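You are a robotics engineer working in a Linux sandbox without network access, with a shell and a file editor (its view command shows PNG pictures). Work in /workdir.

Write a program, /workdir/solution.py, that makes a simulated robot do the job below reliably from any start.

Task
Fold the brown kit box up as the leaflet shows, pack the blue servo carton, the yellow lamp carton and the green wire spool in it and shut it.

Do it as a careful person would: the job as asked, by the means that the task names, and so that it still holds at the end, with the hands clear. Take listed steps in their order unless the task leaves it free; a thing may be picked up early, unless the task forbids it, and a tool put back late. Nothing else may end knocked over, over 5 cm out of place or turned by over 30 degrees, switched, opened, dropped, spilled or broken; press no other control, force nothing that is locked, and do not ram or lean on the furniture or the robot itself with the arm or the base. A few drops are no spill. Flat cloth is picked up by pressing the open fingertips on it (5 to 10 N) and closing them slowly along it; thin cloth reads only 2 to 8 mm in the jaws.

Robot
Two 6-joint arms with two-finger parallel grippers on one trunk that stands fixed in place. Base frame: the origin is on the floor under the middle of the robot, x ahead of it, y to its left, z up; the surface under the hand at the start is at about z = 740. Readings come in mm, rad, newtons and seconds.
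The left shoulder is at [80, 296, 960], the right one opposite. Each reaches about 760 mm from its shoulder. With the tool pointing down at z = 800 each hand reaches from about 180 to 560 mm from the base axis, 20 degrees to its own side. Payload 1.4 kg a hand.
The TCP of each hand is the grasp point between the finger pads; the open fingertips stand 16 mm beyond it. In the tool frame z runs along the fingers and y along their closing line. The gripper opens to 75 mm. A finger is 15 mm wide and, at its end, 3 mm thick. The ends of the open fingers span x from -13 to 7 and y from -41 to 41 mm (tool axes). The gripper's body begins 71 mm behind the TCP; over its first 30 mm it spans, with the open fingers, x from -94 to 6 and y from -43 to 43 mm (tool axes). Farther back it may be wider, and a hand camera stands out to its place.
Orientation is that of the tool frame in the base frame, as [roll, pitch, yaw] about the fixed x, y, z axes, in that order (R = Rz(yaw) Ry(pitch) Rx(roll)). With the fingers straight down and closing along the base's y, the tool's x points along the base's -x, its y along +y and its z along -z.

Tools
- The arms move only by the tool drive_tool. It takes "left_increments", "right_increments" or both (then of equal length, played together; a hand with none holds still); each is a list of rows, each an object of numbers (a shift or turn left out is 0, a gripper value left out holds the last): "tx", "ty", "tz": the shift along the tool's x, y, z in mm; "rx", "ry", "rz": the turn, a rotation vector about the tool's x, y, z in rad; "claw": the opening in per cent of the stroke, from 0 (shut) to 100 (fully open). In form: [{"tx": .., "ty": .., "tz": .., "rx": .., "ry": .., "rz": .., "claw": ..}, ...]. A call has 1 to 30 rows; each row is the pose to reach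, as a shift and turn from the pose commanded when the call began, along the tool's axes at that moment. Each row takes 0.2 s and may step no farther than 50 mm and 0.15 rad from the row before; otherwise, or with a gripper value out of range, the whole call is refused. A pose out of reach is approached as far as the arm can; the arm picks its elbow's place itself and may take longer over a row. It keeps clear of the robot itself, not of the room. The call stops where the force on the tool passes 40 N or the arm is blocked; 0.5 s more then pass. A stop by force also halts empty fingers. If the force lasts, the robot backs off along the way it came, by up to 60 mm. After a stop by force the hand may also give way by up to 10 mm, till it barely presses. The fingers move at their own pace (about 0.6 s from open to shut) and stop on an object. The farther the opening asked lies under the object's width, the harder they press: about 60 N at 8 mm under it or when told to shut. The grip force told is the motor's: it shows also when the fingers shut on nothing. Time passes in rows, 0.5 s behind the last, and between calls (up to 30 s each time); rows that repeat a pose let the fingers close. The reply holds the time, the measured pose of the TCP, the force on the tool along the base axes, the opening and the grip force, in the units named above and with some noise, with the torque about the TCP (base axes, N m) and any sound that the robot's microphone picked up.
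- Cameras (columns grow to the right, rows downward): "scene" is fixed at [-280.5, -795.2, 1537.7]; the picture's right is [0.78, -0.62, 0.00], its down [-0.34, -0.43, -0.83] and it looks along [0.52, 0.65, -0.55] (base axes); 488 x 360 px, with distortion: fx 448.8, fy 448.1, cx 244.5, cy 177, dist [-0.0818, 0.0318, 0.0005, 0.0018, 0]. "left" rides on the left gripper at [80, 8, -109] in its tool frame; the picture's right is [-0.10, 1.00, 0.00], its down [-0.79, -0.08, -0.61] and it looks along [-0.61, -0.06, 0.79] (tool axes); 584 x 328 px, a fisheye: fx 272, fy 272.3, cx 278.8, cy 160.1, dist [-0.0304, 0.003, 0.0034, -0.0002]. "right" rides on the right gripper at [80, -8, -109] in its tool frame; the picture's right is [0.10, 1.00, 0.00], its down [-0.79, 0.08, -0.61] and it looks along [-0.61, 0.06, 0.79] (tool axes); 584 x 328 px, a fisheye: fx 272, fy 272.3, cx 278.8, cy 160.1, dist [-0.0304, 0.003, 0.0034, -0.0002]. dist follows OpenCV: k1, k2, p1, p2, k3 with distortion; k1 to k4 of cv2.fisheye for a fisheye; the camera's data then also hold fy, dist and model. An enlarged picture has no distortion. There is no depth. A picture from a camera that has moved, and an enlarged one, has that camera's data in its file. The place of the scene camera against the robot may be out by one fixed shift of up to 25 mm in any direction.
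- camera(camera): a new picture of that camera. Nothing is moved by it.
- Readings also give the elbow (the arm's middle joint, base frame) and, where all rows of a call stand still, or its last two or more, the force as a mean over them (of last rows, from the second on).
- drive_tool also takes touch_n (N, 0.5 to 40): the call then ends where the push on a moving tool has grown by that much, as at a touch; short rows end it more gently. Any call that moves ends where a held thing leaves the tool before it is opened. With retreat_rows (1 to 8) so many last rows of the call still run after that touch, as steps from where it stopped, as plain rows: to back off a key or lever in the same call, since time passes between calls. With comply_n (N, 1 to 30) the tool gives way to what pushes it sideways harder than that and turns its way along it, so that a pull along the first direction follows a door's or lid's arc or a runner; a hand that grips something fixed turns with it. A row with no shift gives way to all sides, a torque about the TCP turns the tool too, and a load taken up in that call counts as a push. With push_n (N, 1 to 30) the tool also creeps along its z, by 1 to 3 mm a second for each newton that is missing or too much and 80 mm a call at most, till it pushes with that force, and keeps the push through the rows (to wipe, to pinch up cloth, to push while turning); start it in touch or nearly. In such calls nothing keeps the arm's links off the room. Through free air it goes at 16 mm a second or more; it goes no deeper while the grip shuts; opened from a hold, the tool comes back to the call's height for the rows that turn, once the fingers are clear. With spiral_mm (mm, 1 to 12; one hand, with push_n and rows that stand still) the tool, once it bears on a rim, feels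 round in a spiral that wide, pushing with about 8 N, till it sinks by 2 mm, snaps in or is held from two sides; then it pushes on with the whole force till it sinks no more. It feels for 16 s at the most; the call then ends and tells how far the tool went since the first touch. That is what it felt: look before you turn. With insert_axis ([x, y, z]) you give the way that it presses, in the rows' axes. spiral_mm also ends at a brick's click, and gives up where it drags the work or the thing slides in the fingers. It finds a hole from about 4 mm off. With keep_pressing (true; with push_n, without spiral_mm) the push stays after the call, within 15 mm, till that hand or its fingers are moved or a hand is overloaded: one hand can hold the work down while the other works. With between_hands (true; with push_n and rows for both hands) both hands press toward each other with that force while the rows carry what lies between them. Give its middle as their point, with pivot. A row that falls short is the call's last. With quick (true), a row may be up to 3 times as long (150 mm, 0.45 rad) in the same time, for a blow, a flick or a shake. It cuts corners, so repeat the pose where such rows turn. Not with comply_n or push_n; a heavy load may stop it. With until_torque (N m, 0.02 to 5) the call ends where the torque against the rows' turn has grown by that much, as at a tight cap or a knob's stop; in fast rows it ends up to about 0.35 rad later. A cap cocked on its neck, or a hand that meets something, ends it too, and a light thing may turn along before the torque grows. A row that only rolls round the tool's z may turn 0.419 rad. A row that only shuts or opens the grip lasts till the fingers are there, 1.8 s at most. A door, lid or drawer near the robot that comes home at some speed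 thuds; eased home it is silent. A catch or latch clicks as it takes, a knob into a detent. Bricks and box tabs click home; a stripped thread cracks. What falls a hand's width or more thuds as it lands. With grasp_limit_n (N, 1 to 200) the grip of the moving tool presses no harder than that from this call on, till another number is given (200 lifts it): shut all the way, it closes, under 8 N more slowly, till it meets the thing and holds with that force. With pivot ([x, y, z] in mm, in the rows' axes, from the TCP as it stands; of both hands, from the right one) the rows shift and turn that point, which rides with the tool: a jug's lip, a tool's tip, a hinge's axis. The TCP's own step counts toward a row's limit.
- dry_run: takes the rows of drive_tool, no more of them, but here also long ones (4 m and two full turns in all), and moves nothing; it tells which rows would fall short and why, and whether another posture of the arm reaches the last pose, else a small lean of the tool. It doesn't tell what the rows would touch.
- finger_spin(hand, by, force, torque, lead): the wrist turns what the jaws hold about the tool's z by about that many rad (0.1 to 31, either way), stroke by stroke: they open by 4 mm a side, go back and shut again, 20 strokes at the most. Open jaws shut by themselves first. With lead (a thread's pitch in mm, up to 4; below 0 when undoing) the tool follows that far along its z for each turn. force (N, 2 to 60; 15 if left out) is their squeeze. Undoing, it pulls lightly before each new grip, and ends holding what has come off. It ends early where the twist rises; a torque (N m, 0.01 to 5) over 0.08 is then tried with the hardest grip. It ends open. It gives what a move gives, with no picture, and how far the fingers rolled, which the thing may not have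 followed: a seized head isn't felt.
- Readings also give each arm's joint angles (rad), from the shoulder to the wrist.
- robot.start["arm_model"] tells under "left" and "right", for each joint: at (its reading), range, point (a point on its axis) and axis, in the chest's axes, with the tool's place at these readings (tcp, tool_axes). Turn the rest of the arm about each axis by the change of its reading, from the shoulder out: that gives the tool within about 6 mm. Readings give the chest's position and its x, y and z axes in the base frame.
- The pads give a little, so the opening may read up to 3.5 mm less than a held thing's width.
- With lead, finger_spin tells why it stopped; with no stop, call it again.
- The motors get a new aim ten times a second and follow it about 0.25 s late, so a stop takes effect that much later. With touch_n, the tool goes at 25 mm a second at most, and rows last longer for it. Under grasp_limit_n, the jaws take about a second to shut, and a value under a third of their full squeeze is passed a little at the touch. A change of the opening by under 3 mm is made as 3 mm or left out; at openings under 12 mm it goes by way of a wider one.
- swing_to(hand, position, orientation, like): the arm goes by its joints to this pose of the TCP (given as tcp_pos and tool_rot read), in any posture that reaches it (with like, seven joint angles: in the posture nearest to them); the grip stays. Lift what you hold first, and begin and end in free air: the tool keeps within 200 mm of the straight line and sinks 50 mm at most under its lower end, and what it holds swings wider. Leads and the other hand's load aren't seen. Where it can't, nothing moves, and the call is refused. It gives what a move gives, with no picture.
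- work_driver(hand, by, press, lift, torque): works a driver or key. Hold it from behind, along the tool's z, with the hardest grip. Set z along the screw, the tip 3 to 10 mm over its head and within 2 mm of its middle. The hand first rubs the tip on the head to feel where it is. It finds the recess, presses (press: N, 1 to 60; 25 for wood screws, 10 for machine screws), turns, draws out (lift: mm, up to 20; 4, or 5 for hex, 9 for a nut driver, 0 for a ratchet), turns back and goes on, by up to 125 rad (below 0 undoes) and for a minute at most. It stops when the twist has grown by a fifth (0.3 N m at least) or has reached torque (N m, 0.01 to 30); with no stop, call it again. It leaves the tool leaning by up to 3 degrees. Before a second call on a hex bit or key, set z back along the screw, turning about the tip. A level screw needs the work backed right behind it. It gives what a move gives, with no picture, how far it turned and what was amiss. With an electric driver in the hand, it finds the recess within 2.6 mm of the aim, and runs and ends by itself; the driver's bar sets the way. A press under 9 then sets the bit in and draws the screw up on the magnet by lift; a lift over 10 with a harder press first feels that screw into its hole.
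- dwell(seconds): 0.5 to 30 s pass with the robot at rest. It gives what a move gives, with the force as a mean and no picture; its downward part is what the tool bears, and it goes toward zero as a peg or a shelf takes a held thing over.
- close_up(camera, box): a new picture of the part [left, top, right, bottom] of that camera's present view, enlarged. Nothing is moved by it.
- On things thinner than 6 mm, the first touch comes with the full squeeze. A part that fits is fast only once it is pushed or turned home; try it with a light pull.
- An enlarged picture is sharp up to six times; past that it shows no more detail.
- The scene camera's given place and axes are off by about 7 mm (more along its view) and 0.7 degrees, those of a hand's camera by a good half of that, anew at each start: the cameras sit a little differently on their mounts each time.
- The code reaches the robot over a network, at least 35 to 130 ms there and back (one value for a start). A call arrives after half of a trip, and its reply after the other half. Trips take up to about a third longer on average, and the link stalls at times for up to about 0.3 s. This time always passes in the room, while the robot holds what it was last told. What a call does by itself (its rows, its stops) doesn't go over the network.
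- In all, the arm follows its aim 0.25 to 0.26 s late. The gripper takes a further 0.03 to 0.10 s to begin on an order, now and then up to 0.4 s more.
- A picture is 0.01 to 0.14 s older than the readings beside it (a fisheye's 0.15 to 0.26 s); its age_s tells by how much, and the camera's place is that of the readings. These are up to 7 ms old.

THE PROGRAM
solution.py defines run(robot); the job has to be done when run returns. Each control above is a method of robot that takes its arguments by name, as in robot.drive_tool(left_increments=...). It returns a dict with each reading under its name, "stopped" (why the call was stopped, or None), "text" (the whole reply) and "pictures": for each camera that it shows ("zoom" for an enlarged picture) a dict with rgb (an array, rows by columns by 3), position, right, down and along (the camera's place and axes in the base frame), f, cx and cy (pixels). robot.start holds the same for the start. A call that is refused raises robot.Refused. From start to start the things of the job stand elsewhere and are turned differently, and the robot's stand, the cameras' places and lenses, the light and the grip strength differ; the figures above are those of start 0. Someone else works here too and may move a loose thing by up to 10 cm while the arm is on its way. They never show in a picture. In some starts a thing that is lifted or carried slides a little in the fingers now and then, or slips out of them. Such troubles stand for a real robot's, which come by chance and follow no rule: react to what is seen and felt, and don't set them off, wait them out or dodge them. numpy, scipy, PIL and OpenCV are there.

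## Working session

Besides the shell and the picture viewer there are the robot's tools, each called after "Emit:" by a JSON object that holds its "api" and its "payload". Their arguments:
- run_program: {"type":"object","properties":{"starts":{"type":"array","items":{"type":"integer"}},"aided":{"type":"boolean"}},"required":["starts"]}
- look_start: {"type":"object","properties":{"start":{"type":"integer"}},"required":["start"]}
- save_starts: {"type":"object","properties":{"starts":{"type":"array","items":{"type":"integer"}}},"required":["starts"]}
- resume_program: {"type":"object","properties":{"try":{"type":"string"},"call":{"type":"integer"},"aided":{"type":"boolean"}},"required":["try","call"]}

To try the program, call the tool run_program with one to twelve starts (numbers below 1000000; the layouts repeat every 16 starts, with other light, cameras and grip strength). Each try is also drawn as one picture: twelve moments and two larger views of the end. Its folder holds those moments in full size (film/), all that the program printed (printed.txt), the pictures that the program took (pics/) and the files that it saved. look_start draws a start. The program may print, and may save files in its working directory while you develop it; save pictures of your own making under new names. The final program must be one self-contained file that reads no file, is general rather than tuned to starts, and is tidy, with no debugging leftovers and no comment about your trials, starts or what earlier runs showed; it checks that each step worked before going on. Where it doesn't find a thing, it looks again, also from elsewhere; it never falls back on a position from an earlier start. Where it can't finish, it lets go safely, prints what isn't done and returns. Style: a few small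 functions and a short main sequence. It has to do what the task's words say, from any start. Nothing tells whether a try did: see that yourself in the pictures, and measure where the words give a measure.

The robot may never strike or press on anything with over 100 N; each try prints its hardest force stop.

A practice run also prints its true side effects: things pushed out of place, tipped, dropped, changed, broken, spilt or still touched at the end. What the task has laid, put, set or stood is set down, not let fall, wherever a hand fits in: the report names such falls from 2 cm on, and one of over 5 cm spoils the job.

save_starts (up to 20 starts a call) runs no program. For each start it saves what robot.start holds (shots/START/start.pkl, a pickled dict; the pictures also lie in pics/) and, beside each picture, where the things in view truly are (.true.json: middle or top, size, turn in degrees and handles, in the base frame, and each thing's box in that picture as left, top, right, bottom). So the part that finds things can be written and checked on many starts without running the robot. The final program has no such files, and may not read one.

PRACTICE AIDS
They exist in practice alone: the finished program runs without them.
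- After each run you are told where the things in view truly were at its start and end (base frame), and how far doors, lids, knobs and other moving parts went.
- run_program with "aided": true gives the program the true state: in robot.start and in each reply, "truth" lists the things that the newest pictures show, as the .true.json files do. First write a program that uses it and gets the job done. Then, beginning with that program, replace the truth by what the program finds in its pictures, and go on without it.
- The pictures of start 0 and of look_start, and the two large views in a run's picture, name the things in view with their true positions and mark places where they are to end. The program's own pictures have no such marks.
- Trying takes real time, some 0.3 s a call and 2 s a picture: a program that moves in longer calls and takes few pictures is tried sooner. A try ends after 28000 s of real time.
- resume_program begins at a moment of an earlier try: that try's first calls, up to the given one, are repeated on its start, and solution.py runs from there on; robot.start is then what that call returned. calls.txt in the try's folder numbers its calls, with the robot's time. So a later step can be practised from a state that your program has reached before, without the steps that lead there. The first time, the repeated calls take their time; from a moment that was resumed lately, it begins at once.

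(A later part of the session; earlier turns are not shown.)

View /workdir/v/a.png

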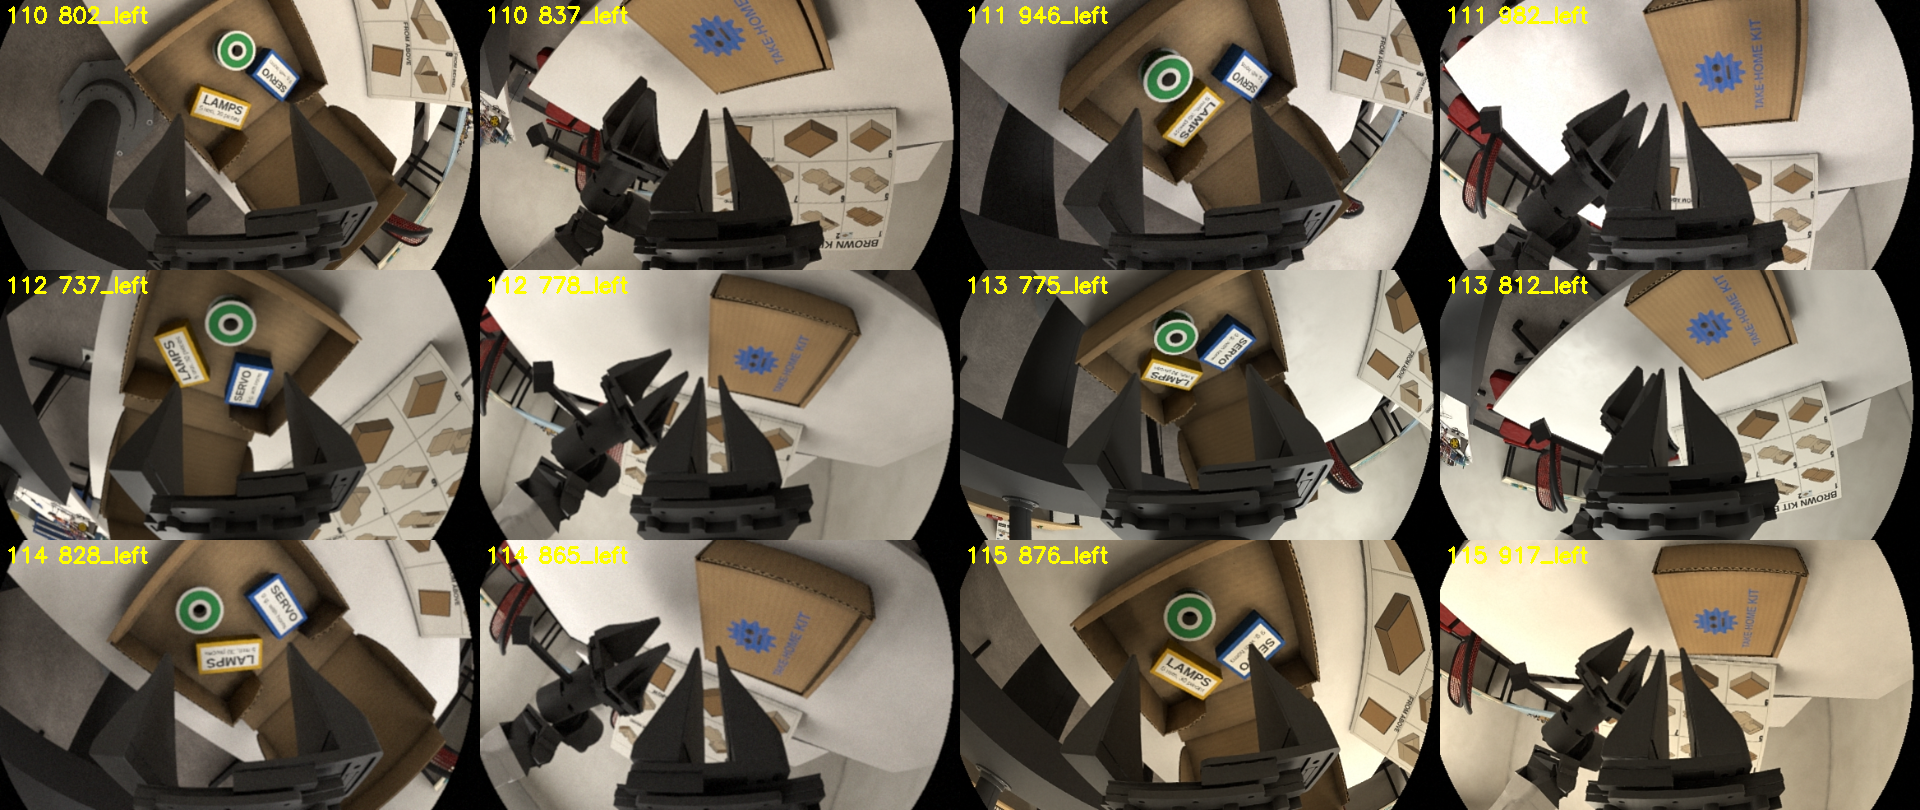

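```bash
cd /workdir; for d in runs/082_start10* runs/083_start11*; do echo "== $d"; cat $d/printed.txt | head -30; done; grep -nE "truth|open\(|imwrite|pickle|np\.load|np\.save|start [0-9]+" solution.py | head
```

```text
== runs/082_start100
Trouble with packing the yellow lamp carton: the yellow lamp carton could not be carried to its place.
The box is folded, packed and shut.
== runs/082_start101
The box is folded, packed and shut.
== runs/082_start102
The box is folded, packed and shut.
== runs/082_start103
The box is folded, packed and shut.
== runs/082_start104
The box is folded, packed and shut.
== runs/082_start105
The box is folded, packed and shut.
== runs/082_start106
Trouble with packing the yellow lamp carton: the yellow lamp carton could not be carried to its place.
The box is folded, packed and shut.
== runs/082_start107
Trouble with packing the yellow lamp carton: the yellow lamp carton could not be carried to its place.
The box is folded, packed and shut.
== runs/082_start108
Trouble with locking the front wall: the work is out of reach.
The box is folded, packed and shut.
== runs/082_start109
Trouble with raising the back wall: the work is out of reach.
The box is folded, packed and shut.
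== runs/083_start110
The box is folded, packed and shut.
== runs/083_start111
The box is folded, packed and shut.
== runs/083_start112
The box is folded, packed and shut.
== runs/083_start113
The box is folded, packed and shut.
== runs/083_start114
The box is folded, packed and shut.
== runs/083_start115
The box is folded, packed and shut.
```

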